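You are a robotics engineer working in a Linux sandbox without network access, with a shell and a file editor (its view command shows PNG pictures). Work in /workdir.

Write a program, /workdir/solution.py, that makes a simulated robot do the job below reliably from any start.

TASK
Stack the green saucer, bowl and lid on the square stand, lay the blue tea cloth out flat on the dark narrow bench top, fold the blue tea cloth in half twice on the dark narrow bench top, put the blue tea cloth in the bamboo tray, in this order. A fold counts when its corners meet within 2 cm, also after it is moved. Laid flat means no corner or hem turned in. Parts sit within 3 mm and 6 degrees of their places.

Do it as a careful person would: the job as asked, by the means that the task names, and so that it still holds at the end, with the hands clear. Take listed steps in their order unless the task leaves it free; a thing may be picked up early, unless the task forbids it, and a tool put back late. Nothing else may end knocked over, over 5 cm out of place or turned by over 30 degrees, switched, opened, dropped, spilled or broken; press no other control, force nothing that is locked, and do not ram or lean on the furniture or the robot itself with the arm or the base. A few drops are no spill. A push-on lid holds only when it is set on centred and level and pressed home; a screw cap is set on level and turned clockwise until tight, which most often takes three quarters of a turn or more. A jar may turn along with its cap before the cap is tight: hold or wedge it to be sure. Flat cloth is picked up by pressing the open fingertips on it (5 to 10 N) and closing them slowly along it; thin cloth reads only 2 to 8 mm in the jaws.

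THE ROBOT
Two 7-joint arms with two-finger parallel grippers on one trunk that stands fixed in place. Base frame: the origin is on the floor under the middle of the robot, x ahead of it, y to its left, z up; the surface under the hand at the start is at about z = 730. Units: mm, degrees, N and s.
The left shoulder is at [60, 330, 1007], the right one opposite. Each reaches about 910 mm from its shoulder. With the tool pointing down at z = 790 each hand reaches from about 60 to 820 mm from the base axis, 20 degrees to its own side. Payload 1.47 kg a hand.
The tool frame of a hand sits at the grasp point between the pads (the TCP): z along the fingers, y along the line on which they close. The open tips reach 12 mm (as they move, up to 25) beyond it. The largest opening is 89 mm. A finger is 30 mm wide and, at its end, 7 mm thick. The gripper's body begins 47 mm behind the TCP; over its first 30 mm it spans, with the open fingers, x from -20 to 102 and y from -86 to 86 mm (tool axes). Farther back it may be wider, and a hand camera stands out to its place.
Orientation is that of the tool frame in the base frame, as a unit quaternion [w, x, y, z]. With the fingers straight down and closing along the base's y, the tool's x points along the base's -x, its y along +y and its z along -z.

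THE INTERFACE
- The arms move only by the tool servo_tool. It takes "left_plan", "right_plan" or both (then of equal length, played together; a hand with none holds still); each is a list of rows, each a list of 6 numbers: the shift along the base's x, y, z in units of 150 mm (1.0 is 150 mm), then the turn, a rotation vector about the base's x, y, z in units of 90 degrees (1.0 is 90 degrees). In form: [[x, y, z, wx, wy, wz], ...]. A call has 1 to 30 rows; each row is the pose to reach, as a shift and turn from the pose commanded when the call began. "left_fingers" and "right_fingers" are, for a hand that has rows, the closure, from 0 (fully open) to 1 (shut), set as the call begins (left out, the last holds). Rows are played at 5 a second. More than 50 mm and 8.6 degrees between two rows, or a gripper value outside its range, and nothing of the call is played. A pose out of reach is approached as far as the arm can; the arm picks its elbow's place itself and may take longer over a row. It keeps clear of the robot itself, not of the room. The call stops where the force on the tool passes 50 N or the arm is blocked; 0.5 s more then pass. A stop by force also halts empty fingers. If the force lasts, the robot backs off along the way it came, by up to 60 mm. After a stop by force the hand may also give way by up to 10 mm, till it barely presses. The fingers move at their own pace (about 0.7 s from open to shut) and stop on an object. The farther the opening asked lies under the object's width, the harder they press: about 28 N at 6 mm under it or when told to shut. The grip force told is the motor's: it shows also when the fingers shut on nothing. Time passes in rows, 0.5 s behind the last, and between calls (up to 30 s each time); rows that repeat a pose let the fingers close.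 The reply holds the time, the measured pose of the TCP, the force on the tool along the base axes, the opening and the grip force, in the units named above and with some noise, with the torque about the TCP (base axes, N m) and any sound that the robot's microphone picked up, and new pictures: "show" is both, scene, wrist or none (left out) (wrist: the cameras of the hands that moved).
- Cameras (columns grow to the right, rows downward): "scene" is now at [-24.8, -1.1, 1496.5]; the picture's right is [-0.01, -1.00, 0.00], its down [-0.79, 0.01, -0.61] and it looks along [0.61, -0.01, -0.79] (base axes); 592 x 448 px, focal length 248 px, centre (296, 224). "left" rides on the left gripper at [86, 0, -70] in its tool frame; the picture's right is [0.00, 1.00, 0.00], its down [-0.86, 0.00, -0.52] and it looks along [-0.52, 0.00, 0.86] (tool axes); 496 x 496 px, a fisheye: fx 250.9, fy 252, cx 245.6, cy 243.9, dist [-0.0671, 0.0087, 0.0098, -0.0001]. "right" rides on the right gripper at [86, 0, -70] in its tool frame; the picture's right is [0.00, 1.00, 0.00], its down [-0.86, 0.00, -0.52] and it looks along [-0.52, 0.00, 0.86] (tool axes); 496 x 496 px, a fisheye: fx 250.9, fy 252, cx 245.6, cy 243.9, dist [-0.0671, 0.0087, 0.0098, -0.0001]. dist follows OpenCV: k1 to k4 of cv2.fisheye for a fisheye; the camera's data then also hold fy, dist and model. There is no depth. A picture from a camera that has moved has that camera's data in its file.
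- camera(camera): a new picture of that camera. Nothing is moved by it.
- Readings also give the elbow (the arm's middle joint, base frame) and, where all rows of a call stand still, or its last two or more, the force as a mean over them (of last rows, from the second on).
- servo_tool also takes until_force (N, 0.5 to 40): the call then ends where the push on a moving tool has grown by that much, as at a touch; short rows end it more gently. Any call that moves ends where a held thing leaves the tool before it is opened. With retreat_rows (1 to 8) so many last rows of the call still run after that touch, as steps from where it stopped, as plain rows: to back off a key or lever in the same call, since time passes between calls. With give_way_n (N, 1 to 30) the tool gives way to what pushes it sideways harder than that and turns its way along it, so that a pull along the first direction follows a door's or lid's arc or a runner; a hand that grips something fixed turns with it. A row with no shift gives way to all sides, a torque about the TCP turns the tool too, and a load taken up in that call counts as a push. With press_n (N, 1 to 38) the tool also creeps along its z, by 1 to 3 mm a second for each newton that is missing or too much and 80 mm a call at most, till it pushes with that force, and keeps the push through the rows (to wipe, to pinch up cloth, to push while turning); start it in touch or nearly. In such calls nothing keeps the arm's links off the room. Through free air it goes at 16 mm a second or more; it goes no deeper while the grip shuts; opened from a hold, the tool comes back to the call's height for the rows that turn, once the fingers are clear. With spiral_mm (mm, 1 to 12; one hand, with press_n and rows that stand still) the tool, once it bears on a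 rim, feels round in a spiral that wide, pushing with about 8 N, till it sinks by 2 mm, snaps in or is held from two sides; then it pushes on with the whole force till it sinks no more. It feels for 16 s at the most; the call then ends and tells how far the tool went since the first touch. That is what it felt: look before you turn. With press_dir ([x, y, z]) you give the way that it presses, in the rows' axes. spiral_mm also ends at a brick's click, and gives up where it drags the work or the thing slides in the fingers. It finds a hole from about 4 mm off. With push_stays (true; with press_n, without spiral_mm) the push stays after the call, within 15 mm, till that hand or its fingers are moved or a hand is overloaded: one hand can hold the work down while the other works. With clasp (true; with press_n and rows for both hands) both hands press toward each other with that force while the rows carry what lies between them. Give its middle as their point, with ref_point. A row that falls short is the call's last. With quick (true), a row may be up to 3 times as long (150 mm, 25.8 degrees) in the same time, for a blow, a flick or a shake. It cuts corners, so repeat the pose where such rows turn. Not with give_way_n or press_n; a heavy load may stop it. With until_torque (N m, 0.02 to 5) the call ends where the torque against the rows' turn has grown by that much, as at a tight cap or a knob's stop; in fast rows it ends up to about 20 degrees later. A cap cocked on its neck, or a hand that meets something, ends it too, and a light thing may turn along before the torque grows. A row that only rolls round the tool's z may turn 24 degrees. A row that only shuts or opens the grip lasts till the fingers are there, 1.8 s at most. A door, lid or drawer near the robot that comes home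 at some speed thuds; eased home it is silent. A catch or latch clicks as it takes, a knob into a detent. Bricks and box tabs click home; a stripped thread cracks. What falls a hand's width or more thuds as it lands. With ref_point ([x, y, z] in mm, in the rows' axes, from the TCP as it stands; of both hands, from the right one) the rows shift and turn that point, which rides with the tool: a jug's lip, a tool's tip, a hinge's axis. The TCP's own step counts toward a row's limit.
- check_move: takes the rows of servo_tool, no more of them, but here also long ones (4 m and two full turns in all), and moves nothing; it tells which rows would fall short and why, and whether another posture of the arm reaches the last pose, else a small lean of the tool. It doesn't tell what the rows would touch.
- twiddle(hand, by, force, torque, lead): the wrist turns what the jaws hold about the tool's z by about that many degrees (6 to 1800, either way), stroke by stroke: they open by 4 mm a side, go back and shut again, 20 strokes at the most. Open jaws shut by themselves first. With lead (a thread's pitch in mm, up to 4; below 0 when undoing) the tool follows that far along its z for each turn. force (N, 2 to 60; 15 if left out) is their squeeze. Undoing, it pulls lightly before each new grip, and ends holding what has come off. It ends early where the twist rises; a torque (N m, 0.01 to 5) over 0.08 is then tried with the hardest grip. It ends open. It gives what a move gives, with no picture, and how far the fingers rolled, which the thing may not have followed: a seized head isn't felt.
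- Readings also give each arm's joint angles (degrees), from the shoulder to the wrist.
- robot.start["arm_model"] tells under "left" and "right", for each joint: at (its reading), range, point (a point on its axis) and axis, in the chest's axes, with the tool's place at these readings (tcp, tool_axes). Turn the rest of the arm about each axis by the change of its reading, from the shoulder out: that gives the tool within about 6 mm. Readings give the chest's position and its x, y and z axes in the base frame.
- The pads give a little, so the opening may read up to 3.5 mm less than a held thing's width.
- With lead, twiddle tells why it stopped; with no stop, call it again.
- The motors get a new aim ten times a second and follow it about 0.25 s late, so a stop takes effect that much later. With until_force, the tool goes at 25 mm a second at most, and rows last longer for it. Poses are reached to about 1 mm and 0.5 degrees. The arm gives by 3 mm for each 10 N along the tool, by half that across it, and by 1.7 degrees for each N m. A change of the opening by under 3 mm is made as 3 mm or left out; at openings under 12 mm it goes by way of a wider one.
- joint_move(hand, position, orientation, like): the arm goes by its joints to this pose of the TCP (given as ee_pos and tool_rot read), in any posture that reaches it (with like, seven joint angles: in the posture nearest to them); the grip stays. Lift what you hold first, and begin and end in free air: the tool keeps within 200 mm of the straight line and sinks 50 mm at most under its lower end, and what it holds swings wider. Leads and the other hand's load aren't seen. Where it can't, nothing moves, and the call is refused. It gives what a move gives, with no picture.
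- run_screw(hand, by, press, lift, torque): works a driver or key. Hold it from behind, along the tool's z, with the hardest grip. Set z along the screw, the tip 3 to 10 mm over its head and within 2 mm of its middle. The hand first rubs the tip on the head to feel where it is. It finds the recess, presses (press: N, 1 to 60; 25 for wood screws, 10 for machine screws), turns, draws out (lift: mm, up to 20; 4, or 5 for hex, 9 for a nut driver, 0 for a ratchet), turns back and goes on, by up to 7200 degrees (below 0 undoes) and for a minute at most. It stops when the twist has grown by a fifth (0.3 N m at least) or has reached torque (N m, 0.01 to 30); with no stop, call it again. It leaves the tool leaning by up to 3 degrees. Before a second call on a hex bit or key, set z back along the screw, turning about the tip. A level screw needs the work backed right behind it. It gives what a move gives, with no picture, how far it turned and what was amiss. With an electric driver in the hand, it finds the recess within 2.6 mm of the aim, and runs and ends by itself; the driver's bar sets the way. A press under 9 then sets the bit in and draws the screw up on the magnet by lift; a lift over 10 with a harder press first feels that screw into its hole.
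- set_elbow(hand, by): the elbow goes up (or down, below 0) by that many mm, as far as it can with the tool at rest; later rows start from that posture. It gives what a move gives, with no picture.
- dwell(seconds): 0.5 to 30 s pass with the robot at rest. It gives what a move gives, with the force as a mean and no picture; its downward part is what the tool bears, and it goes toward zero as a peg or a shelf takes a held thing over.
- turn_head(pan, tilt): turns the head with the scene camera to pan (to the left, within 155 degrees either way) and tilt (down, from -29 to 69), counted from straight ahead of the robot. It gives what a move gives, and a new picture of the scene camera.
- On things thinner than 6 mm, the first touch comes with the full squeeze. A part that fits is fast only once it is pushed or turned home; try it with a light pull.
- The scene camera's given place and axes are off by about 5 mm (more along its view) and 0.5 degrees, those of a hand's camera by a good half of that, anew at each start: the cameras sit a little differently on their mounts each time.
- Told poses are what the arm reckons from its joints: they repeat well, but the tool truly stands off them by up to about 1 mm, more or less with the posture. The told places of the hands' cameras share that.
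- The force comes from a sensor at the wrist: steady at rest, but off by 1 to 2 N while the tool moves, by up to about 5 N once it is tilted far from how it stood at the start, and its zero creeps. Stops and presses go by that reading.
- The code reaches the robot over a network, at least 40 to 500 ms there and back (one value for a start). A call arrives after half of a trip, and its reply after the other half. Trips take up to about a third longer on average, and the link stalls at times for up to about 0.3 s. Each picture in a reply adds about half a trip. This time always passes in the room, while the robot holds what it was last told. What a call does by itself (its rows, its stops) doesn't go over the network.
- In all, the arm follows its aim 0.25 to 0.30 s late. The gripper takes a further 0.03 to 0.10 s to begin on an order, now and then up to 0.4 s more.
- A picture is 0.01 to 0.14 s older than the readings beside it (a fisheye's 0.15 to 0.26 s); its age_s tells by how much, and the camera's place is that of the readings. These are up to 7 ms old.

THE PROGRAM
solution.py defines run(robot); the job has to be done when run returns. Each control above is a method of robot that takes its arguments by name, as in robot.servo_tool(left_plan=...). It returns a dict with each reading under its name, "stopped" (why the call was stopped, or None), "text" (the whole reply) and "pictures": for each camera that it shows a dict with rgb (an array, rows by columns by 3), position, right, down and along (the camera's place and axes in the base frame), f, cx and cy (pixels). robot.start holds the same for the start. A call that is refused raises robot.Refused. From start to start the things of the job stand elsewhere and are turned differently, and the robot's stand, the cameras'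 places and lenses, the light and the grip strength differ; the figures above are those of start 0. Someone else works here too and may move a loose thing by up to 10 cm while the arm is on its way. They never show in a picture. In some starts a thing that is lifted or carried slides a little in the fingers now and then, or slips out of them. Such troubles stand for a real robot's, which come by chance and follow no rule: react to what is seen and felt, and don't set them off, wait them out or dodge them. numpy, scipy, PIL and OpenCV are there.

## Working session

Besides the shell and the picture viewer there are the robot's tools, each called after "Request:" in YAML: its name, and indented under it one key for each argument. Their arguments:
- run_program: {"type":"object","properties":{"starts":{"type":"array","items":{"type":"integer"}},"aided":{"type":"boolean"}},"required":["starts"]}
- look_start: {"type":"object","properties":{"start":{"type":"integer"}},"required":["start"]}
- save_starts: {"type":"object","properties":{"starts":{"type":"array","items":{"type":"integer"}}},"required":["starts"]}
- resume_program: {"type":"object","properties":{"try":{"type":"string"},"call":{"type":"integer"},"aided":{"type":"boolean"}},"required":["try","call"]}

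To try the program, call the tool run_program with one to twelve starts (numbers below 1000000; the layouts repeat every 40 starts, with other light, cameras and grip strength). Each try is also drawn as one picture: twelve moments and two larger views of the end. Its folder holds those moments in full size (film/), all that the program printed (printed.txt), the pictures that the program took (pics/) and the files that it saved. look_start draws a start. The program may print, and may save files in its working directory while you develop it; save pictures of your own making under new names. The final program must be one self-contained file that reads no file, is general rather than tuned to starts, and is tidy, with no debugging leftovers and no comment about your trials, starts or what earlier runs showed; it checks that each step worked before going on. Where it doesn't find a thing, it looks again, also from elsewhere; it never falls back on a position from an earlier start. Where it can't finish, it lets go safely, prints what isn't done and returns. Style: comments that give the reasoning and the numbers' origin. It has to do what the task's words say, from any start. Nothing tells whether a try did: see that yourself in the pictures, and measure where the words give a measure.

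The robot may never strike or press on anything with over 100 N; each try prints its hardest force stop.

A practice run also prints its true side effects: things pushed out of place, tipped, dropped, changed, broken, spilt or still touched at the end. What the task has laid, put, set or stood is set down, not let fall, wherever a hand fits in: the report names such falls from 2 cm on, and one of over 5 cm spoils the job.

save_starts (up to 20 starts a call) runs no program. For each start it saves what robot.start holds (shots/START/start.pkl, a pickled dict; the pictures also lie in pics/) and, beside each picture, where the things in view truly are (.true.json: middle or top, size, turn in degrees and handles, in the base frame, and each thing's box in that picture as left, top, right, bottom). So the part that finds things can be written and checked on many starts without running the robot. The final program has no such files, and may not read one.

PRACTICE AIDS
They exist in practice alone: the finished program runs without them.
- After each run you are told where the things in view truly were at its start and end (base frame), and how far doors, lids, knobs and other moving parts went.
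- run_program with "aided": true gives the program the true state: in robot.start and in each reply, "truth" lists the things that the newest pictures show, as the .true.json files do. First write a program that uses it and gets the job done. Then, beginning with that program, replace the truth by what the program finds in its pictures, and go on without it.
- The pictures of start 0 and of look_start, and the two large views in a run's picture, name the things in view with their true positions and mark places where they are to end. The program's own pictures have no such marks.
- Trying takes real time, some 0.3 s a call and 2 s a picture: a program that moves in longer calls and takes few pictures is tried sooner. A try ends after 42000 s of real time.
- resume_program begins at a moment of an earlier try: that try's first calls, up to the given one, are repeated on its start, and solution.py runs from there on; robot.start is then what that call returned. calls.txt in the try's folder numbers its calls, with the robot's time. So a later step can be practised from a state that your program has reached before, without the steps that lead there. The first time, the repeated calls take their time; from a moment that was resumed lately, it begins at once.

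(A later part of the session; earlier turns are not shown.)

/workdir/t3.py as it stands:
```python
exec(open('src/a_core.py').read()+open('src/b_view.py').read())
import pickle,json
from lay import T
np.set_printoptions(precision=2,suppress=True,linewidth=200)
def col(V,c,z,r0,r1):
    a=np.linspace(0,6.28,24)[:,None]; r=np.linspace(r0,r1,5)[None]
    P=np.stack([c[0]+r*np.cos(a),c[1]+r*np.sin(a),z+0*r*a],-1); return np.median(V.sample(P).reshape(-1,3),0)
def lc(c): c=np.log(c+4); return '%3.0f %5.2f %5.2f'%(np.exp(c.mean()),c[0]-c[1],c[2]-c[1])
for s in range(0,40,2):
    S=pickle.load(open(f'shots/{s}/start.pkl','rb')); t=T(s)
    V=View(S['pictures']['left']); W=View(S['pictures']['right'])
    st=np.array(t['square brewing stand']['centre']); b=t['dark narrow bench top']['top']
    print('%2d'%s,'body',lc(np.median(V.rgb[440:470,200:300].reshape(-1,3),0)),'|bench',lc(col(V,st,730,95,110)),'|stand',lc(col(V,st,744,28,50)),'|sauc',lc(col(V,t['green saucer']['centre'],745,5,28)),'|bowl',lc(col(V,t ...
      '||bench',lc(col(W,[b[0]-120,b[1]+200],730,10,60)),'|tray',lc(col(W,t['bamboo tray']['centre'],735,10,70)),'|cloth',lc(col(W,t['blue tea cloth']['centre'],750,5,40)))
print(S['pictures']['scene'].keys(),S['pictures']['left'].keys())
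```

```bash
cd /workdir && sed -n 1085,1560p solution.py
```

```text
    def push_heading(self, wanted):
        """The way square to the stand's side that is best to push on, and the nearest way to `wanted` that it can go.

        It doesn't turn as long as the push through its middle passes between the two fingertips.
        """
        square_on = wanted + wrap(self.bench.stand.yaw - wanted, 90)
        return square_on, square_on + np.clip(wanted - square_on, -25, 25)

    def push_stand(self, goal):
        """Slide the stand with its stack to a place. Returns whether it got there."""
        bench, arms, hand, gap = self.bench, self.arms, self.HAND, 85
        for _ in range(3):
            way = goal - bench.stand.place[:2]
            if norm(way) < 15:
                break
            yaw, heading = self.push_heading(bearing(way) % 360)
            # Half a finger's width off the side. Near the wall, as far along it as still has both fingers on it.
            middle = bench.stand.place[:2] - (STAND_WIDTH / 2 + 15) * unit(yaw)
            touching = max((middle + along * unit(yaw + 90) for along in (0, 12, -12)),
                           key=lambda xy: min(bench.room(hand, pose(xy, BENCH_Z, yaw), gap), 12))
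            ends = touching - 8 * unit(yaw), touching, touching + (way @ unit(heading)) * unit(heading)
            lean = max((lean_to_reach(hand, xy) for xy in ends), key=norm)
            start, *stops = (pose(xy, BENCH_Z + 5 - short_by(gap), yaw, lean) for xy in ends)
            if bench.room(hand, start, gap) < 5:    # the hand seldom fits between the stand and the wall
                break
            if not (bench.travel(hand, raised(start, 30), gap=gap) or arms.go(hand, start, step=5, until_force=5)):
                arms.go(hand, *stops, step=5, until_force=15)
                self.follow_stand(Square(bench.stand.place + [*(arms.at[hand][:2] - touching), 0], yaw))
            back = arms.at[hand] - [*(10 * unit(yaw)), 0, 0, 0, 0]
            arms.go(hand, back, within_reach(hand, raised(back, 130)), step=20)
            self.locate_stand()
        return norm(goal - bench.stand.place[:2]) < 25

    def make_room(self, by):
        """Move the stand away from the tray; if it can't go straight, rather toward the bench's middle."""
        place = self.bench.stand.place[:2]
        heading = self.push_heading(90 + 10 * np.sign(place[0] - self.bench.edge - BENCH_DEPTH / 2))[1]
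        self.push_stand(place + by * unit(heading) / unit(heading)[1])


# ---------------------------------------------------------------- handling the cloth

LAYING_YAW = {"left": 90.0, "right": -270.0}    # jaws along x, and both cameras on the side away from the stack
PINCH_OPENING = 36.0


class Disturbed(Exception):
    """The cloth was moved, missed or lost in the middle of a step: it has to be looked at again."""


class Spoilt(Exception):
    """A fold has gone wrong: the cloth has to be laid flat again."""


def outside(points, thing, width):
    """How far each of some points is outside a square thing."""
    return np.abs((points - thing.place[:2]) @ unit(thing.yaw + np.array([0, 90]))).max(-1) - width / 2


class ClothHands:
    """What the hands can do with the cloth."""

    def __init__(self, bench):
        self.bench = bench
        self.arms = bench.arms
        self.expected = None    # about where the cloth is

    def lane(self):
        """The y range that is free between the tray and the stand."""
        def half(thing, width):
            return width / 2 * np.abs(unit(thing.yaw)).sum()
        tray, stand = self.bench.tray, self.bench.stand
        return tray.place[1] + half(tray, TRAY_WIDTH), stand.place[1] - half(stand, STAND_WIDTH)

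    def room(self, hand, p, gap):
        """Like Bench.room, for fingers that go down to the bench: they also have to miss the stand and the tray's rim."""
        bench = self.bench
        tips = p[:2] + np.array([(x, y * (gap / 2 + 8)) for x in (-15, 15) for y in (-1, 1)]) @ axes_of(p)[:2, :2].T
        rim = max(outside(tips, bench.tray, TRAY_WIDTH).min(), -outside(tips, bench.tray, TRAY_INSIDE).max())
        return min(bench.room(hand, p, gap), 3 + outside(tips, bench.stand, STAND_WIDTH).min(), 3 + rim,
                   10 + tips[:, 0].min() - bench.edge)

    def see(self, hand, z=BENCH_Z + 1):
        """The cloth's whole outline, seen from above."""
        bench = self.bench
        if self.expected is None:
            self.expected = np.array([bench.wall - 200, np.mean(self.lane())])
        for height in (940, 950, 950):
            if self.expected[1] < self.lane()[0]:
                hand = "right"      # over the tray, the left hand would come too near to the parked right one
            bench.park(OTHER[hand])
            if self.arms.twisted(hand):
                bench.park(hand)
            cloth = find_cloth(bench.look(hand, self.expected, height, LAYING_YAW[hand]), bench.wall, z)
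            if cloth is None:
                cloth = self.search(hand, z)
            self.expected = cloth.middle
            if cloth.whole:
                break
        return cloth

    def search(self, hand, z):
        """Look for the cloth all along one hand's side of the bench, and then along the other's."""
        def find(view):
            return find_cloth(view, self.bench.wall, z)

        try:
            return self.bench.search(hand, "cloth", find)
        except Failed:
            self.bench.park(hand)
            return self.bench.search(OTHER[hand], "cloth", find)

    def move(self, ways, **options):
        trouble = self.arms.move(ways, **options)
        if trouble:
            raise Disturbed(trouble)

    def ways(self, stops):
        """Poses of both hands in their planes of y, at stops of (mm from the front edge, height, lean along x)."""
        at, edge = self.arms.at, self.bench.edge
        return {hand: [within_reach(hand, pose((edge + x, at[hand][1]), BENCH_Z + z, at[hand][3], (lean, at[hand][5])))
                       for x, z, lean in stops] for hand in HANDS}

    def follow(self, stops, **options):
        self.move(self.ways(stops), **options)

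    def touch(self, poses, opening, force, seen=None):
        """Bring the fingertips down on the cloth and press. Two hands turn well apart, and then close in.

        If a smooth cloth was `seen`, a last picture from just above it has to agree; a heap gives way too soon for that.
        """
        if min(self.room(hand, p, opening) for hand, p in poses.items()) < 0:
            raise Disturbed("there is no room for the hands")
        over = {hand: within_reach(hand, raised(p, 110)) for hand, p in poses.items()}
        wide = max(150 - norm((poses["left"] - poses["right"])[:2]) / 2, 0) if len(poses) == 2 else 0
        for hand, p in over.items():
            if self.bench.travel(hand, within_reach(hand, p + [0, SIDE[hand] * wide, 0, 0, 0, 0]), gap=opening):
                raise Disturbed("a hand did not get over the cloth")
        self.move({hand: [over[hand], raised(p, 9 - short_by(opening))] for hand, p in poses.items()}, step=25, hold=1)
        if seen and not seen.shows_in(self.bench.picture(next(iter(poses)))):
            raise Disturbed("the cloth was moved")
        if not self.press(poses, force):
            raise Disturbed("the fingers did not get down to the cloth")

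    def press(self, hands, force):
        """A light press creeps slowly, so wait till it is felt. Returns whether it was."""
        for share in (0.6, 0.6, 0.6, 0.35):
            self.arms.stay(hands, 6, press_n=force, push_stays=True)
            if all(self.arms.push(hand) > share * force for hand in hands):
                return True
        return False

    def slide(self, shifts, force, turns=None, step=9, push_stays=False):
        """Draw the cloth over the bench under the pressing fingertips, which grip it better than the bench does."""
        self.move({hand: [within_reach(hand, self.arms.at[hand] + [*shift, 0, turns[hand] if turns else 0, 0, 0])]
                   for hand, shift in shifts.items()}, step=step, press_n=force, push_stays=push_stays)
        if not push_stays:
            self.withdraw(shifts)

    def pinch(self, poses, seen=None):
        """Gather a pleat between the fingertips under pressure."""
        self.touch(poses, PINCH_OPENING, 7, seen)
        self.arms.stay(poses, 4, press_n=7, gap=0)
        self.tighten(poses, 4)

    def tighten(self, hands, rise):
        """Fingers that bear on the bench don't shut wholly, so rise a little and shut them again."""
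        arms = self.arms
        arms.move({hand: [raised(arms.at[hand], rise)] for hand in hands}, hold=2, gap=0)
        for hand in hands:
            arms.sync(hand)
        if not all(self.holds(hand) for hand in hands):
            arms.stay(hands, 3, gap=40)     # nothing has been lifted, so the cloth may stay as it lies
            raise Disturbed("the fingers caught nothing")

    def holds(self, hand):
        return 0.8 < self.arms.gap(hand) < 14

    def check_held(self, hands):
        if not all(self.holds(hand) for hand in hands):
            raise Disturbed("the fingers are empty")

    def withdraw(self, hands):
        at = self.arms.at
        self.arms.move({hand: [raised(at[hand], 40), within_reach(hand, raised(at[hand], 130))] for hand in hands}, step=25)

    def trail(self, hand):
        """Lay down a cloth that one hand holds. Drawn over the front edge, it doesn't bunch."""
        edge, lane, yaw = self.bench.edge, np.mean(self.lane()), self.arms.at[hand][3]
        yaw = np.clip(yaw, yaw_range(hand, (edge + 260, lane))[0] + 25, yaw_range(hand, (edge, lane))[1] - 25)
        stops = [(120, 330), (10, 330), (10, 215), (110, 135), (240, 60), (270, 20)]
        self.arms.go(hand, within_reach(hand, pose(self.arms.at[hand], BENCH_Z + 250, self.arms.at[hand][3])),
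                     *[within_reach(hand, pose((edge + x, lane), BENCH_Z + z, yaw)) for x, z in stops], step=22, hold=1)
        self.arms.stay([hand], 4, gap=40)
        self.withdraw([hand])
        self.expected = np.array([edge + 150, lane])

    def let_go(self):
        """After a mishap, set down on the bench whatever is still held, and raise the hands."""
        arms, bench = self.arms, self.bench
        # Let go near the front edge, a cloth that hangs over it would slide to the floor.
        lifted = [hand for hand in HANDS if self.holds(hand)
                  and (arms.at[hand][2] > BENCH_Z + 30 or arms.at[hand][0] < bench.edge + 110)][:1]
        for hand in HANDS:
            if hand not in lifted:
                arms.stay([hand], 3, gap=40)
                if arms.at[hand][2] < bench.TRAVEL_Z:
                    self.withdraw([hand])
        for hand in lifted:
            bench.park(OTHER[hand])
            self.trail(hand)


# ---------------------------------------------------------------- laying the cloth flat

class Grip(NamedTuple):
    """Where to pinch a corner, and the direction in which the hem to be held up leaves it."""
    place: np.ndarray
    hem: float


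class Spreader:
    """Holds the cloth up by two neighbouring corners, draws it onto the bench over the front edge and smooths it.

    The edge straightens the hem that hangs free. If a grip was not at a real
    corner, the cloth still ends more open than it was, and the next round does better.
    """

    ALONG = 17.0        # from the corner to the pinch along the hem: half a finger's width
    FLAP = 50.0         # from the hem to the pinch: long enough to be laid out and then pressed on
    MARGIN = 12.0       # from the bench's front edge to the flat cloth
    SPAN = CLOTH - 2 * ALONG - 3
    AWKWARD = 30.0      # the most that a pair of pinches may be, as plan() counts it

    def __init__(self, hands):
        self.hands, self.bench, self.arms = hands, hands.bench, hands.arms
        self.tried = []     # tips that have been pinched; if a place comes up again, that try led nowhere
        self.slides = 0     # pulls and turns since the cloth was last laid
        self.held = []      # bearings, as they lie now, of the sides by which it has been laid
        self.missed = False  # whether the last pair of pinches caught nothing

    def grip_at(self, cloth, corner, side, inset, opening):
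        hem = corner.sides[side]
        inward = hem[::-1] * ([-1, 1] if side == 0 else [1, -1])
        along = self.ALONG + 2 + inset * max(corner.sides[0] @ corner.sides[1], 0)
        # Where a fold cuts the corner off, go on along the hem till both fingertips are on the cloth.
        places = corner.place + (along + np.arange(0, 45, 5))[:, None] * hem + (inset + 2) * inward
        jaw = opening / 2 * inward
        return Grip(max(places, key=lambda xy: min(4, cloth.inside(xy - jaw), cloth.inside(xy + jaw))), bearing(hem))

    def pairs(self, cloth):
        """Pairs of tips, the likeliest to be neighbouring corners first: their worth, the tips and the hem's length."""
        tips, pairs = cloth.tips(), []
        for a, b in product(tips, tips):
            span, arc = norm(a.place - b.place), (b.arc - a.arc) % len(cloth.outline)
            if 115 < span < FULL + 25 and arc < len(cloth.outline) / 2 + 30:
                # The stripes cross the hem between a striped and a plain corner, and run along that between like ones.
                real = (min(a.likeness, b.likeness) > 0.55
                        and (a.crossed == 0, b.crossed == 1) == (a.striped != b.striped,) * 2)
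                worth = a.likeness + b.likeness + 0.3 * real + 0.3 * np.exp(-((arc - CLOTH) / 70) ** 2) + span / 1000
                # The far side is the handiest. But a hem that is turned in only falls out if it hangs free, so the
                # sides take turns; the near one has to wait till it has come round.
                side = bearing(b.place - a.place)
                turns = sum(abs(wrap(side - other)) < 45 for other in self.held + [-90] * bool(self.held))
                worth += 0.25 * unit(side)[1] - 0.75 * turns - 0.3 * min(self.stale(a), self.stale(b))
                pairs.append((worth, a, b, CLOTH if real else min(arc + 5, CLOTH)))
        return sorted(pairs, key=lambda pair: -pair[0])

    def stale(self, tip):
        return sum(norm(tip.place - place) < 10 for place in self.tried)

    def options(self, hand, grip, opening):
        """The best few ways to take a grip: their worth, the pose, and the yaw at which the hem then runs along y."""
        end = (self.bench.edge + CLOTH - self.FLAP, np.mean(self.hands.lane()) + SIDE[hand] * self.SPAN / 2)
        turn = wrap(-90 * SIDE[hand] - grip.hem)
        found = []
        for square_on in (90 * SIDE[hand] - turn, 270 * SIDE[hand] - turn):
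            for yaw in square_on + np.array([0, -10, 10, -20, 20]):
                for lean in (0, -6, 6, -11, 11, -16, 16):   # for reach, or to keep the wrists apart
                    p = within_reach(hand, pose(grip.place, BENCH_Z, yaw, lean * unit(yaw)))
                    room = min(self.hands.room(hand, p, opening),
                               self.bench.room(hand, pose(end, BENCH_Z + 20, yaw + turn), PINCH_OPENING))
                    # A pinch gathers nothing if one fingertip is 5 mm higher than the other.
                    uneven = opening * np.radians(p[4:] @ unit(yaw + 90))
                    worth = (3 * min(room - 8, 0) + 10 * min(room - 4, 0) - 2 * uneven ** 2 - norm(p[4:]) ** 2 / 30
                             - abs(yaw - square_on) / 4)
                    found.append((worth, p, yaw + turn))
        return sorted(found, key=lambda option: -option[0])[:22]

    def plan(self, cloth, a, b, inset, opening):
        """The best way to take two tips: how awkward it is, the poses, and the yaws at which the hem runs along y."""
        best, gaps = (np.inf, None, None), dict.fromkeys(HANDS, PINCH_OPENING)
        if unit(bearing(b.place - a.place))[1] < -0.5:
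            return best     # on the near side the arms would have to cross
        for left, right in product(self.options("left", self.grip_at(cloth, b, 1, inset, opening), opening),
                                   self.options("right", self.grip_at(cloth, a, 0, inset, opening), opening)):
            worths, poses, yaws = (dict(zip(HANDS, column)) for column in zip(left, right))
            awkward = -sum(worths.values())
            if awkward < best[0]:
                # The robot blocks its arms at some 40 mm from each other. On the way down they are still in the open.
                over = {hand: within_reach(hand, raised(p, 120)) for hand, p in poses.items()}
                awkward += 2 * max(42 - apart(poses, gaps), 32 - apart(over, gaps), 0)
                if opening and awkward < min(best[0], self.AWKWARD):
                    awkward += 3 * max(28 - min(apart(stop, dict.fromkeys(HANDS, 0)) for stop in self.swing(poses, yaws)), 0)
                best = min(best, (awkward, poses, yaws), key=lambda plan: plan[0])
        return best

    def middle(self):
        """The place where both hands have the most room and reach."""
        return np.array([self.bench.edge + 145, np.mean(self.hands.lane())])

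    def fetch(self, cloth, turn=0.0):
        """Slide the whole cloth to the middle, and turn it on the way."""
        hands, goal = self.hands, self.middle()
        inner = cloth.outline.mean(0)
        hand = min(HANDS, key=lambda hand: norm(inner - SHOULDER[hand]))
        lean = lean_to_reach(hand, inner)
        yaw = self.bench.best_yaw(hand, lambda yaw: [pose(inner, BENCH_Z, yaw, lean), pose(goal, BENCH_Z, yaw + turn, lean)],
                                  90 * SIDE[hand], gap=55)
        self.bench.park(OTHER[hand])
        hands.touch({hand: pose(inner, BENCH_Z + 8, yaw, lean)}, 55, 4)
        hands.slide({hand: goal - cloth.middle}, 4, {hand: turn})
        hands.expected = goal
        self.held = [side + turn for side in self.held]

    def pull_apart(self, poses, yaws, length):
        """Press on two tips and draw the hem between them straight, along x or y. That makes room for two pinches."""
        across, centre = (poses["left"] - poses["right"])[:2], (poses["left"] + poses["right"])[:2] / 2
        heading = 90 * round(bearing(across) % 360 / 90) % 360
        along, outward = unit(heading), unit(heading - 90)
        # Neither tip may move toward the rest of the cloth: pushed, it would buckle.
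        out = min((centre - self.middle()) @ outward + abs(across @ outward) / 2 + 5, 125)
        centre = self.middle() + out * outward + [15 * abs(along[0]), 0]
        self.hands.touch(poses, 0, 4)
        half = (length / 2 - self.ALONG - 2) * along
        self.hands.slide({hand: centre + SIDE[hand] * half - p[:2] for hand, p in poses.items()},
                         4, {hand: yaws[hand] + heading - 90 - p[3] for hand, p in poses.items()}, step=6)

    def swing(self, start, yaws):
        """Poses that lift two pinched corners till the cloth hangs free, swing them into line with y and stretch the hem."""
        across, middle = (start["left"] - start["right"])[:2], (start["left"] + start["right"])[:2] / 2
        span, above = min(norm(across), self.SPAN), (min(middle[0], self.bench.edge + 150), np.mean(self.hands.lane()))

        def line(share, span=span, leaning=1):
            heading = bearing(across) + share * wrap(90 - bearing(across))
            centre = middle + share * (above - middle)
            # Swinging on the way up keeps the nearer hand from rising into the other's forearm.
            z = BENCH_Z + CLOTH - np.interp(share, (0, 0.3, 0.65, 1), (200, 100, 30, 0))
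            return {hand: within_reach(hand, pose(
                centre + SIDE[hand] * span / 2 * unit(heading), z, p[3] + share * (yaws[hand] - p[3]),
                leaning * p[4:] @ unit(bearing(across)) * unit(heading))) for hand, p in start.items()}

        return [line(share) for share in np.linspace(0, 1, 7)] + [line(1, self.SPAN, 0)]

    def hold_up(self, yaws):
        *stops, taut = self.swing(dict(self.arms.at), yaws)
        self.hands.move({hand: [stop[hand] for stop in stops] for hand in HANDS}, step=25, hold=1)
        # Points that are nearer to each other than two corners come taut sooner.
        self.arms.move({hand: [taut[hand]] for hand in HANDS}, step=2.5, until_force=3)
        self.hands.check_held(HANDS)

    def lay(self):
        """Lay the flap beyond the pinches on the front of the bench, and draw the rest up over the edge by it."""
        hands, edge = self.hands, self.bench.edge

        def shifts(to):
            return {hand: (edge + to - self.arms.at[hand][0], 0) for hand in HANDS}

        hands.follow([(-15, CLOTH, 0)], step=25, hold=3)
        hands.follow([(-15, 110, 0)], step=20)
        # Leaning and backing off as the flap comes down lays it out ahead. Only near the edge does enough hang to
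        # take up the slack. Where the robot's body is in the way, the hands lean less or stay farther in.
        for x, lean in ((3, 20), (3, 15), (18, 20), (3, 10), (18, 15), (18, 10), (3, 5), (18, 5), (30, 0)):
            stops = [(x + 37, self.FLAP + 12, lean), (x + 33, self.FLAP - 4, lean), (x, 11, lean)]
            if self.arms.reaches(hands.ways(stops + [(x - 5, 11, lean + 1)])):
                break
        hands.follow(stops[:1], step=20)
        hands.follow(stops[1:] + [(45, 11, lean), (50, 7, 0)], step=5, hold=1)
        hands.press(HANDS, 5)
        # The jaws stay shut till more lies on the bench than hangs. Opened under pressure, they undo their own pleats.
        hands.slide(shifts(125), 5, push_stays=True)
        self.arms.stay(HANDS, 5, gap=48, press_n=5)
        hands.slide(shifts(CLOTH - self.FLAP + 30), 3)
        hands.expected = np.array([edge + HALF + 10, np.mean(hands.lane())])

    def smooth(self, cloth):
        """Draw out a pleat by the far hem. The rest of the cloth's weight holds against it."""
        ahead, left = unit(cloth.yaw), unit(cloth.yaw + 90)
        inward = max(self.bench.edge + self.MARGIN + 5 - cloth.corners[:, 0].min(), 0)
        poses, shifts = {}, {}
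        for hand, corner, depth in zip(HANDS, cloth.corners[[2, 1]], cloth.depths):
            offsets = cloth.outline - corner
            hem = offsets[(np.abs(offsets @ left + SIDE[hand] * 24) < 10) & (offsets @ ahead > -40)]
            place = corner - SIDE[hand] * 24 * left + ((np.median(hem @ ahead) if len(hem) else 0) - 17) * ahead
            shifts[hand] = (max(FLAT - depth + 4, 0) + inward) * ahead + 1.5 * SIDE[hand] * left
            poses[hand] = pose(place, BENCH_Z, LAYING_YAW[hand] + cloth.yaw, lean_to_reach(hand, place + shifts[hand]))
        self.hands.touch(poses, 0, 3, cloth)
        self.hands.slide(shifts, 3)
        self.hands.expected = cloth.middle + np.mean(list(shifts.values()), axis=0) / 2

    def press_diagonal(self, cloth, insets):
        """Press on two opposite corners, {index: how far in}. Returns each hand's corner and the way out over it."""
        corners = dict(zip(HANDS, sorted(insets, key=lambda i: -cloth.corners[i][1])))
        ways = {hand: unit(bearing(cloth.corners[i] - cloth.corners[i - 2])) for hand, i in corners.items()}
        self.hands.touch({hand: pose(cloth.corners[i] - insets[i] * ways[hand], BENCH_Z, LAYING_YAW[hand],
                                     lean_to_reach(hand, cloth.corners[i])) for hand, i in corners.items()}, 0, 4, cloth)
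        return corners, ways

    def square_up(self, cloth):
        """Stretch the shorter diagonal: that takes out wrinkles, and a cloth that lies skewed doesn't fold true."""
        first = np.argmin(cloth.diagonals)
        ways = self.press_diagonal(cloth, {first: 35, first + 2: 35})[1]
        # It springs back by about 3 mm at each end.
        pull = max(np.ptp(cloth.diagonals), FULL * np.sqrt(2) - 2 - cloth.diagonals[first]) / 2 + 3
        self.hands.slide({hand: pull * ways[hand] for hand in HANDS}, 4, step=1.5)

    def corner_heights(self, cloth):
        """How far the corners stand up, from their shift between two views. In one view they may well look flat."""
        bench, tips, places = self.bench, [], []
        farthest = min(cloth.middle[0] + 120, bench.wall - 140, 660)    # beyond that the hand would have to lean
        for x in (farthest, farthest - 230):
            view = bench.look("left", (x, cloth.middle[1]), 950, LAYING_YAW["left"])
            outline = (find_cloth(view, bench.wall) or cloth).outline
            tips.append(outline[(outline @ unit(cloth.yaw + np.arange(225, 585, 90))).argmax(0)])
            places.append(view.place)
        return norm(tips[0] - tips[1]) * (places[0][2] - BENCH_Z) / norm(places[0] - places[1])

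    def stroke(self, cloth, corner):
        """Stroke a corner that stands up or lies back outward and press it down, while the other hand holds the cloth."""
        corners, ways = self.press_diagonal(cloth, {corner: 65, (corner + 2) % 4: 35})
        hand = min(corners, key=lambda hand: corners[hand] != corner)
        skimming = raised(self.arms.at[hand], 4)
        self.hands.move({hand: [skimming, skimming + [*(52 * ways[hand]), 0, 0, 0, 0]]}, step=6)
        self.hands.press([hand], 5)
        self.hands.withdraw(HANDS)

    def relay(self, cloth):
        """Do the next thing toward laying the cloth anew by its likeliest corners. Returns whether it was laid."""
        if cloth.dent > 30:     # a heap has no sides
            self.held = []
        pairs = self.pairs(cloth)[:5]
        missed, self.missed = self.missed, False
        for worth, a, b, length in pairs:
            if missed or worth < pairs[0][0] - 0.35 and self.slides < 3:
                break
            if self.slides < 3 and norm(a.place - b.place) < length - 18:
                awkward, poses, yaws = self.plan(cloth, a, b, 16, 0)
                if awkward < 1.5 * self.AWKWARD:
                    self.slides += 1
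                    return self.pull_apart(poses, yaws, length)
            awkward, poses, yaws = self.plan(cloth, a, b, self.FLAP, PINCH_OPENING)
            if awkward < self.AWKWARD:
                self.tried += [a.place, b.place]
                self.slides, self.missed = 0, True
                self.hands.pinch(poses)
                self.missed = False
                self.hold_up(yaws)
                self.lay()
                self.held = [side + 90 - bearing(b.place - a.place) for side in self.held] + [90]
                return True
        if pairs and self.slides < 3:
            # The best pair can't be taken as it lies, or has been missed there: turn it to the far side.
            self.slides += 1
            _, a, b, _ = pairs[0]
            return self.fetch(cloth, wrap(90 - bearing(b.place - a.place)))
        return self.shake_out(cloth)

    def shake_out(self, cloth):
        """Where two hands find no hold, lift the cloth by one tip and let it down again: that shows other corners."""
        options = []
        for tip, side, hand in product(cloth.tips(), (0, 1), HANDS):
            worth, p, _ = self.options(hand, self.grip_at(cloth, tip, side, 35, PINCH_OPENING), PINCH_OPENING)[0]
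            options.append((tip.likeness + worth / 30 - 0.3 * self.stale(tip), tip.place, hand, p))
        if not options:
            return self.fetch(cloth)
        _, place, hand, p = max(options, key=lambda option: option[0])
```

```bash
cd /workdir && ls runs | tail -8 && ls runs/* -d | tail -3 && cat m94.py && cat pa.py && ls src && cat mkfinal.sh mk.sh
```

```text
094_start8020
094_start8024
094_start8027
094_start8030
094_start8032
094_start8035
094_start8038
094_start8039
runs/094_start8035
runs/094_start8038
runs/094_start8039
import numpy as np
from itertools import combinations
D={8001:([482,231],[[482,231],[482,231],[482,231]],[[470,-190,740],[465,-191,739],[461,-185,742],[464,-187,741]],[400,-255]),
8005:([564,241],[[565,241],[565,241],[565,240]],[[567,-193,736],[558,-191,758],[564,-191,750],[567,-195,743]],[500,-255]),
8011:([723,255],[[723,255],[722,255],[722,255]],[[673,-194,736],[663,-194,736],[666,-188,742],[670,-195,737]],[600,-255]),
8018:([717,273],[[717,273],[718,274],[717,274]],[[665,-136,738],[665,-142,737],[667,-142,736],[667,-140,736]],[600,-205]),
8020:([619,232],[[618,231],[618,231],[618,231]],[[608,-189,741],[609,-198,737],[616,-198,736],[611,-197,736]],[550,-255]),
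8024:([552,317],[[552,317],[553,317],[552,318]],[[567,-91,737],[562,-86,739],[566,-91,740],[569,-92,737]],[500,-155]),
8027:([728,200],[[727,201],[727,200],[728,199]],[[761,-186,747],[767,-195,747],[767,-197,736],[759,-194,736]],[700,-255]),
8030:([675,307],[[675,307],[675,308],[676,308]],[[685,-154,736],[678,-153,736],[671,-147,739],[679,-152,739]],[600,-205]),
8032:([549,199],[[549,198],[549,199],[549,198]],[[714,-91,737],[716,-97,737],[716,-96,736],[708,-87,738]],[650,-155]),
8035:([362,161],[[363,161],[363,161],[362,161]],[[517,-140,738],[517,-143,737],[518,-143,736],[512,-137,738]],[450,-205]),
8038:([726,221],[[727,221],[727,221],[727,221]],[[672,-195,737],[666,-195,736],[667,-191,738],[671,-193,738]],[600,-255]),
8039:([695,348],[[695,347],[696,348],[696,348]],[[662,-89,739],[663,-93,738],[670,-94,737],[665,-94,736]],[600,-155])}
for s,(st,ps,cs,tr) in D.items():
    cs=np.array(cs,float); sp=lambda c:max(np.linalg.norm(a-b) for a,b in combinations(c,2))
    print(s,'stack',np.round(np.linalg.norm(np.array(ps)-st,axis=1),1),'corners 3D %.1f plan %.1f'%(sp(cs),sp(cs[:,:2])),'in tray by %.0f'%(90-np.abs(cs[:,:2]-tr).max()))
import cv2,glob,json,numpy as np
exec(open('solution.py').read())
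def view(k):
    f=[f for f in glob.glob('runs/094_start8027/pics/*.png') if 'scene' not in f and int(f.split('/')[-1].split('_')[0])==k][0]
    p=json.load(open(f[:-3]+'json')); p['rgb']=cv2.imread(f)[...,::-1]; return View(p)
b=Bench.__new__(Bench); b.arms=A=Arms.__new__(Arms); A.wall=947.
b.tray=Square(np.array([700,-255,730.]),0.); b.stand=Square(np.array([719,240,730.]),23.)
v=view(714); place,s=v.fit(PARTS[2].outline,np.array([719,240,784.]),60); print('lid',place.round(),s)
b.stand=Square(np.array([*place[:2],730]),23.); b.parts={p:b.stand.place+[0,0,p.seat] for p in PARTS}
H=ClothHands(b); S=Spreader(H); c=find_cloth(v,947); print('lane',H.lane())
for worth,a,bb,L in S.pairs(c)[:3]:
    aw,poses,yaws=S.plan(c,a,bb,16,0); print('%.2f'%worth,a.place.round(),bb.place.round(),L,'awkward %.0f'%aw)
    if poses is None: continue
    H.touch=lambda p,*x: setattr(A,'at',dict(p))
    def slide(shifts,f,turns,step):
        rows=A._rows({h:[within_reach(h,A.at[h]+[*sh,0,turns[h],0,0])] for h,sh in shifts.items()},step)
        for i,(l,r) in enumerate(zip(rows['left'],rows['right'])):
            if i%3==0 or i in(16,17): print('  ',i+1,l.round(),r.round(),'room %.0f %.0f apart %.0f'%(H.room('left',l,0),H.room('right',r,0),apart({'left':l,'right':r},{'left':0,'right':0})))
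    H.slide=slide; S.pull_apart(poses,yaws,L)
a_core.py
b_view.py
c_find.py
d_cloth.py
e_bench.py
f_stack.py
g_hands.py
h_spread.py
i_fold.py
j_job.py
z_log.py
#!/bin/bash
cat src/[a-y]_*.py | grep -v '# DEV$' > solution.py
python3 -m py_compile solution.py && ! grep -n 'dprint\|dev_\|DEV' solution.py; wc -l solution.py; awk 'length>125' solution.py | wc -l
#!/bin/bash
# mk.sh NAME [run_dir call]
cat src/[a-y]_*.py src/z_log.py dev/$1.py > solution.py
if [ -n "$2" ]; then python3 - >> solution.py <<P
import pickle,json
s=pickle.load(open('runs/$2/states.pkl','rb'))[$3]; s['n']=$3
print('STATE='+json.dumps(s,default=float))
P
else echo "STATE=None" >> solution.py; fi
python3 -m py_compile solution.py
```

```bash
cd /workdir && for s in 8005 8027; do echo == $s; wc -l runs/094_start$s/calls.txt; ls runs/094_start$s; cat runs/094_start$s/printed.txt | head -30; done; sed -n 648,664p runs/094_start8027/calls.txt | cut -c1-260; tail -32 runs/094_start8005/calls.txt | cut -c1-200
```

```text
== 8005
1021 runs/094_start8005/calls.txt
calls.txt
film
film.png
pics
printed.txt
solution.py
The folds are not neat; laying the cloth flat again.
Spreading the cloth: the fingers caught nothing; looking again.
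Spreading the cloth: stopped in row 3 (right hand): the held thing left the tool; the commanded pose is now the measured one; looking again.
Spreading the cloth: stopped in row 17 (right hand): the held thing left the tool; the commanded pose is now the measured one; looking again.
Spreading the cloth: stopped in row 3 (right hand): the held thing left the tool; the commanded pose is now the measured one; looking again.
Spreading the cloth: the fingers are empty; looking again.
Spreading the cloth: the arms would meet; looking again.
The job is done.
== 8027
2120 runs/094_start8027/calls.txt
calls.txt
film
film.png
pics
printed.txt
solution.py
Spreading the cloth: the arms would meet; looking again.
Spreading the cloth: the fingers caught nothing; looking again.
Spreading the cloth: the fingers caught nothing; looking again.
Spreading the cloth: the fingers caught nothing; looking again.
The folds are not neat; laying the cloth flat again.
The folds are not neat; laying the cloth flat again.
Spreading the cloth: stopped in row 18 (left hand): the force on the tool passed its limit at 55 N (the readings are from after the stop); the commanded pose is now the measured one; looking again.
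The folds are not neat; laying the cloth flat again.
The folds are not neat; laying the cloth flat again.
Spreading the cloth: the fingers caught nothing; looking again.
Spreading the cloth: the fingers caught nothing; looking again.
Spreading the cloth: the fingers caught nothing; looking again.
Spreading the cloth: the fingers caught nothing; looking again.
Spreading the cloth: the fingers caught nothing; looking again.
Spreading the cloth: the fingers caught nothing; looking again.
Spreading the cloth: the fingers caught nothing; looking again.
Spreading the cloth: the fingers caught nothing; looking again.
Spreading the cloth: the fingers caught nothing; looking again.
Spreading the cloth: the arms would meet; looking again.
The folds are not neat; laying the cloth flat again.
Spreading the cloth: the fingers caught nothing; looking again.
The job is done.
648 1444.4 s camera
649 1448.3 s servo_tool
650 1449.3 s joint_move
651 1453.4 s servo_tool
652 1453.5 s camera
653 1459.4 s servo_tool
654 1461.3 s servo_tool
655 1465.3 s servo_tool
656 1468.0 s servo_tool
657 1469.9 s servo_tool
658 1474.2 s servo_tool
659 1475.9 s servo_tool
660 1478.0 s servo_tool
661 1479.7 s servo_tool
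662 1481.7 s servo_tool
663 1486.8 s servo_tool
664 1488.9 s servo_tool
990 2747.5 s servo_tool
991 2750.4 s servo_tool
992 2751.8 s servo_tool
993 2753.3 s servo_tool
994 2754.8 s servo_tool
995 2756.2 s servo_tool
996 2758.3 s servo_tool
997 2760.0 s servo_tool
998 2761.7 s servo_tool
999 2765.2 s servo_tool
1000 2768.4 s servo_tool
1001 2775.6 s servo_tool
1002 2782.7 s servo_tool
1003 2785.7 s servo_tool
1004 2786.3 s camera
1005 2788.2 s servo_tool
1006 2791.1 s servo_tool
1007 2795.4 s servo_tool
1008 2795.9 s camera
1009 2801.4 s servo_tool
1010 2803.9 s servo_tool
1011 2804.4 s camera
1012 2806.6 s servo_tool
1013 2808.5 s servo_tool
1014 2811.0 s servo_tool
1015 2812.4 s joint_move
1016 2815.8 s servo_tool
1017 2816.3 s camera
1018 2819.6 s servo_tool
1019 2820.1 s camera
1020 2823.7 s servo_tool
1021 2825.0 s joint_move
```

```bash
cd /workdir && cat src/z_log.py; ls dev; cat dev/t3.py; sed -n '/^class Bench/,/^class Stacker/p' solution.py
```

```text
# ================= development only =================
import pickle, time as _time
LOG = []
def truth(rep):
    t = rep.get('truth') or []
    if isinstance(t, dict): t = t.get('things', t)
    return {x['name']: x for x in t}
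TRUE = {}
class Spy:
    def __init__(s, robot):
        s._r = robot; s.start = robot.start; s.Refused = robot.Refused; s.n = 0; s.state = dict(robot.start)
        TRUE.update(truth(robot.start))
    def __getattr__(s, name):
        f = getattr(s._r, name)
        def g(**kw):
            if BEN[0] is not None: STATES[s.n]=snapshot(BEN[0])
            rep = f(**kw); s.n += 1
            s.state.update({k: v for k, v in rep.items() if k != 'pictures'})
            TRUE.update(truth(rep))
            bad = [l for l in rep.get('text', '').split('\n') if 'out of reach' in l]
            if name != 'check_move' and (rep.get('stopped') or bad) and 'as was asked' not in str(rep.get('stopped')): dprint('   [%d] %s' % (s.n, str(rep.get('stopped') or bad[0])[:170]))
            if rep.get('pictures'):
                LOG.append(dict(n=s.n, tag=TAG[0], pictures={k:dict(p,rgb=cv2.imencode('.jpg',np.asarray(p['rgb']),[1,93])[1].tobytes()) for k,p in rep['pictures'].items()}, truth=truth(rep), state={k: v for k, v in s.state.items() if k.startswith(('left_', 'right_', 'clock'))}))
            return rep
        return g
TAG = ['']
BEN=[None]; STATES={}
def snapshot(B):
    return dict(wall=B.wall,offset={h:list(v) for h,v in B.offset.items()},stand=B.stand and [list(B.stand.place),B.stand.yaw],tray=B.tray and [list(B.tray.place),B.tray.yaw],at={h:list(v) for h,v in B.arms.at.items()})
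def save_log():
    if BEN[0] is not None: STATES[SPY[0].n]=snapshot(BEN[0])
    pickle.dump(LOG, open('log.pkl', 'wb')); pickle.dump(STATES, open('states.pkl','wb'))
NAME={'green saucer':'green saucer','bowl':'brewing bowl','lid':'brewing bowl lid'}
def _tr(part):
    t=TRUE.get(NAME[part.name]); return t and np.array(t['centre'],float)-[0,0,part.height/2]
def dev_pick(part,seen,support):
    t=_tr(part)
    if t is not None and (support<.6 or norm(seen-t)>2.5): dprint('   hover err',np.round(seen-t,1),'%.2f'%support)
def dev_last(part,rise,d,support):
    if support<.5 or norm(d[:2])>4: dprint('   last look',part.name,round(rise),d.round(1),'%.2f'%support)
_ST=[0]
def dev_stand(place,support):
    t=TRUE.get('square brewing stand')
    if t: _ST[0]=place[:2]-t['centre'][:2]
    if support<.35 or norm(np.atleast_1d(_ST[0]))>2: dprint('   stand err',np.round(_ST[0],1),'%.2f'%support)
def dev_hand(part,foot,tilt,support,yaw,slid):
    t=_tr(part); o=''
    if t is not None:
        e=foot-t; e[:2]-=_ST[0]; o='rel err along %.1f across %.1f z %.1f'%(e[:2]@unit(yaw),e[:2]@unit(yaw+90),e[2])
    dprint('   HAND',part.name,o,'tilt %.1f %.2f'%(tilt,support),'slid',np.round(slid,1))

_DF=[None]
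def dprint(*a):
    if _DF[0] is None: _DF[0]=open('dev.txt','w')
    print(*a,file=_DF[0],flush=True)
    if a and str(a[0]).startswith('  !!'): _NB[0]+=1
_NB=[0]; _T0=_time.time(); LIMIT=[2600,6]
def dev_bound():
    if _time.time()-_T0>LIMIT[0] or _NB[0]>LIMIT[1]: raise Failed('dev bound')
np.set_printoptions(precision=1,suppress=True,linewidth=200)
SPY=[None]
def tc(): return TRUE.get('blue tea cloth')
def dev_state(tag,extra=''):
    s=SPY[0].state; c=tc(); o=''
    if c:
        C=np.array(c['own_corners']); o=' '.join('%.0f,%.0f,%.0f'%(p[0],p[1],p[2]-730) for p in C)+' top%.0f op%.2f'%(c['top_z']-730,c['lies_open'])
        D=sorted(norm(C[i]-C[j]) for i in range(4) for j in range(i))
        if D[0]>150: o+=' L '+' '.join('%.0f'%v for v in norm(C-np.roll(C,-1,0)))+' D %.0f %.0f'%(norm(C[0]-C[2]),norm(C[1]-C[3]))
        if D[1]<60: o+=' PAIRS %.0f %.0f'%(D[0],D[1]) if D[5]>100 else ' SPREAD %.1f'%D[5]
    dprint(' #%d %-7s gap %.1f %.1f |'%(SPY[0].n,tag,s['left_finger_gap'],s['right_finger_gap']),o,extra)
def dev_cloth(cloth):
    LOG[-1]['offset']=cloth.view.place-np.array(cloth.view.picture['position']); LOG[-1]['see']=cloth.z
    dev_state('see'+('' if cloth.whole else '-cut'),'| d %.0f %.0f w %.0f %.0f dent %.1f'%(*cloth.depths,*cloth.widths,cloth.dent))
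def quick_survey(robot):
    robot=Spy(robot); SPY[0]=robot
    B=Bench(robot); TAG[0]='survey'; BEN[0]=B
    B.search_part=lambda p: None; B.search_part=lambda p: np.zeros(3)
    if STATE:
        robot.n=STATE['n']; B.arms.wall=STATE['wall']; B.offset={h:np.array(v) for h,v in STATE['offset'].items()}
        B.stand,B.tray=(Square(np.array(STATE[k][0]),STATE[k][1]) for k in('stand','tray')); B.arms.at={h:np.array(v) for h,v in STATE['at'].items()}
    else: B.survey()
    B.parts={p:B.stand.place+[0,0,p.seat] for p in PARTS}
    dprint('edge %.0f'%B.edge,'offset',B.offset,'calls',robot.n); TAG[0]='cloth'
    return robot,B

STAGES=[False]
def dev_stage(hands):
    if STAGES[0]: dev_state('stage',' '.join('F%.0f'%SPY[0].state[h+'_contact_force'][2] for h in hands))
def dev_stack():
    try: return 'stack '+' '.join('%.1f/%s'%(norm(np.subtract(TRUE[n]['centre'],TRUE['square brewing stand']['centre'])[:2]),TRUE[n]['tilt']) for n in NAME.values())
    except KeyError: return ''
MAXLAYS=6
import os as _os
STARTNO=int(_os.getcwd().split('start')[-1]) if 'start' in _os.getcwd() else 0

def dev_wall(hand,margin,p):
    if margin<15: dprint('   WALL #%d'%SPY[0].n,hand,'%.0f'%margin,p.round())
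base0.py
c1.py
c2.py
c3.py
c4.py
c5.py
c6.py
c7.py
c8.py
c9.py
e1.py
e10.py
e11.py
e12.py
e13.py
e14.py
e15.py
e16.py
e17.py
e18.py
e19.py
e2.py
e3.py
e4.py
e5.py
e6.py
e7.py
e8.py
e9.py
f1.py
f10.py
f11.py
f2.py
f3.py
f4.py
f5.py
f6.py
f7.py
f8.py
f9.py
full.py
i1.py
k1.py
l1.py
n1.py
n2.py
n3.py
old_fold_pleat.py
p1.py
p2.py
p3.py
s1.py
t1.py
t2.py
t3.py
w1.py
VARIANT=0
_run=run
def run(robot):
    t0=_time.time()
    robot=Spy(robot); SPY[0]=robot; dprint('VARIANT',VARIANT,STARTNO)
    J0=Job.stack
    def stack(self):
        B=BEN[0]=self.bench
        if STATE:
            robot.n=STATE['n']; B.arms.wall=STATE['wall']; B.offset={h:np.array(v) for h,v in STATE['offset'].items()}
            B.stand,B.tray=(Square(np.array(STATE[k][0]),STATE[k][1]) for k in('stand','tray')); B.arms.at={h:np.array(v) for h,v in STATE['at'].items()}
            B.parts={p:B.stand.place+[0,0,p.seat] for p in PARTS}; self.stacker.stacked=list(PARTS)
        else: J0(self)
        dprint('STACKED #%d edge %.0f lane %.0f %.0f'%(robot.n,B.edge,*self.hands.lane()), dev_stack())
    Job.stack=stack
    try: _run(robot)
    finally:
        dev_state('END',dev_stack()+' real %.0f'%(_time.time()-t0)); save_log()
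class Bench:
    """The arms, their cameras, and what has been found on the bench so far."""

    TRAVEL_Z = 850.0        # fingertips clear the finished stack (810) and the heap of cloth
    REST = {"left": (400, 500), "right": (400, -380)}   # the right hand trails the packet from as far left as y = 260

    def __init__(self, robot):
        self.robot = robot
        self.arms = Arms(robot)
        self.offset = {hand: np.zeros(3) for hand in HANDS}
        self.stand = self.tray = None
        self.parts = {}

    @property
    def wall(self):
        return self.arms.wall

    @property
    def edge(self):
        return self.wall - BENCH_DEPTH

    # ---- keeping clear

    def room(self, hand, p, gap=MAX_GAP, ignore=None):
        """The least margin in mm that a pose leaves to the wall, the tea set and the ends of the arm's ranges."""
        points = hull(p, gap)
        margins = [self.wall - points[:, 0].max()]
        for part, place in self.parts.items():
            if part is not ignore:
                margins.append(np.maximum(norm(points[:, :2] - place[:2]) - part.radius,
                                          points[:, 2] - place[2] - part.height).min())
        low, high = yaw_range(hand, p[:2])
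        # Three mm for a degree: the joint's end may be neared, the furniture may not.
        margins.append(20 + 3 * min(p[3] - low, high - p[3]))
        return min(margins)

    def best_yaw(self, hand, poses_at, liked, **options):
        """The yaw nearest to `liked` of those at which all of poses_at(yaw) have room."""
        def worth(yaw):
            return min(25, *(self.room(hand, p, **options) for p in poses_at(yaw))) - abs(yaw - liked) / 100
        return max(SIDE[hand] * np.arange(-40.0, 400.0, 5.0), key=worth)

    def travel(self, hand, target, z=TRAVEL_Z, **options):
        """Go to a pose at height z or above; the hand turns only where it is well off the wall."""
        here = self.arms.at[hand]
        z = max(z, min(here[2], target[2]))
        ends = [raised(p, max(z - p[2], 0)) for p in (here, target)]
        if abs(target[3] - here[3]) > 10:
            back = [p - [max(p[0] - self.wall + 150, 0), 0, 0, 0, 0, 0] for p in ends]
            ends[1:1] = back
        way = [within_reach(hand, p) for p in ends] + [target]
        trouble = self.arms.go(hand, *way, hold=1, **options)
        if trouble == "out of reach":
            trouble = self.arms.go(hand, *way[-2:], hold=1)
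        return trouble

    def park(self, hand):
        """Take a hand out of the other's way and view."""
        here = self.arms.at[hand]
        rest = pose(self.REST[hand], 970, SIDE[hand] * np.clip(SIDE[hand] * here[3], 60, 300))
        if norm((here - rest)[:3]) > 5:
            self.travel(hand, rest, z=900)
            self.arms.settle_posture(hand, rest)

    # ---- looking

    def picture(self, hand):
        return View(self.robot.camera(camera=hand)["pictures"][hand], self.offset[hand])

    def look(self, hand, xy, z, yaw=None, ahead=10):
        """A picture of a place from fingertip height z. The view is freest 10 degrees ahead of straight down."""
        past = CAMERA[0] - np.tan(np.radians(ahead)) * (z + TIP - CAMERA[2] - BENCH_Z)

        def poses_at(yaw):
            return [within_reach(hand, pose(np.asarray(xy[:2]) + unit(yaw) * past, z, yaw))]

        yaw = self.best_yaw(hand, poses_at, self.arms.at[hand][3] if yaw is None else yaw)
        self.travel(hand, poses_at(yaw)[0])
        return self.picture(hand)

    def search(self, hand, name, find, near=None):
        """Look for a thing where it was, and then from above all along the hand's side of the bench."""
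        lookouts = [(min(self.wall - 240, 660), SIDE[hand] * y) for y in (280, 420, 140, 0, 560)]
        for xy in ([] if near is None else [near]) + lookouts:
            found = find(self.look(hand, xy, 940, 90 * SIDE[hand]))
            if found is not None:
                return found
        raise Failed(f"the {name} was not found")

    def calibrate(self, hand, thing, outline_at, z):
        """Measure the camera's offset on a square thing, and return where that is.

        From opposite yaws a sideways offset shifts the thing opposite ways, and
        an offset in height changes its size.
        """
        views, seen = [], []
        first = self.arms.at[hand][3]
        for yaw in sorted((90 * SIDE[hand], 270 * SIDE[hand]), key=lambda yaw: abs(yaw - first)):
            views.append(self.look(hand, thing.place, z, yaw))
            place, support = views[-1].fit(outline_at(thing.yaw), thing.place, 10, depth=9)
            if support < 0.4:
                return None
            seen.append(place - thing.place)
        terms = np.vstack([np.hstack([np.eye(3)[:, :2], -view.axes.T]) for view in views])
        solution = np.linalg.lstsq(terms, np.concatenate(seen), rcond=None)[0]
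        self.offset[hand] = self.offset[hand] + solution[2:]
        return Square(thing.place + [solution[0], solution[1], 0], thing.yaw)

    def measure(self, hand, name, find, outline_at, z):
        """Find a square thing and calibrate on it; start over if it is moved meanwhile."""
        for _ in range(3):
            thing = self.calibrate(hand, self.search(hand, name, lambda view: find(view, self.wall)), outline_at, z)
            if thing is not None:
                return thing
        raise Failed(f"the {name} could not be measured")

    def survey(self):
        """Bring the arms into a known posture and find the bench, the tray, the stand and the parts."""
        self.arms.move({hand: [pose((350, 280 * SIDE[hand]), 1000, self.arms.at[hand][3])] for hand in HANDS})
        for hand in HANDS:
            self.arms.settle_posture(hand, pose((380, 330 * SIDE[hand]), 1000, 90 * SIDE[hand]))
        wall = find_wall(self.picture("left")) or find_wall(self.picture("right")) \
            or find_wall(self.look("left", (420, 150), 960))
        if wall is None:
            raise Failed("the bench was not found")
        self.arms.wall = wall
        self.tray = self.measure("right", "tray", find_tray, tray_outline, 900)
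        self.arms.wall = find_wall(self.picture("right")) or wall
        self.park("right")
        self.stand = self.measure("left", "stand", find_stand, stand_outline, 850)
        view = self.look("left", (self.wall - 240, self.stand.place[1] + 110), 940, 90)
        for part in PARTS:
            place = find_part(view, self.wall, part, self.stand.place)
            self.parts[part] = self.search_part(part) if place is None else place

    def search_part(self, part):
        return self.search("left", part.name, lambda view: find_part(view, self.wall, part, self.stand.place),
                           self.parts.get(part))

    def locate_tray(self):
        self.tray = self.search("right", "tray", lambda view: find_tray(view, self.wall), self.tray.place)


# ---------------------------------------------------------------- stacking

class Stacker:
```

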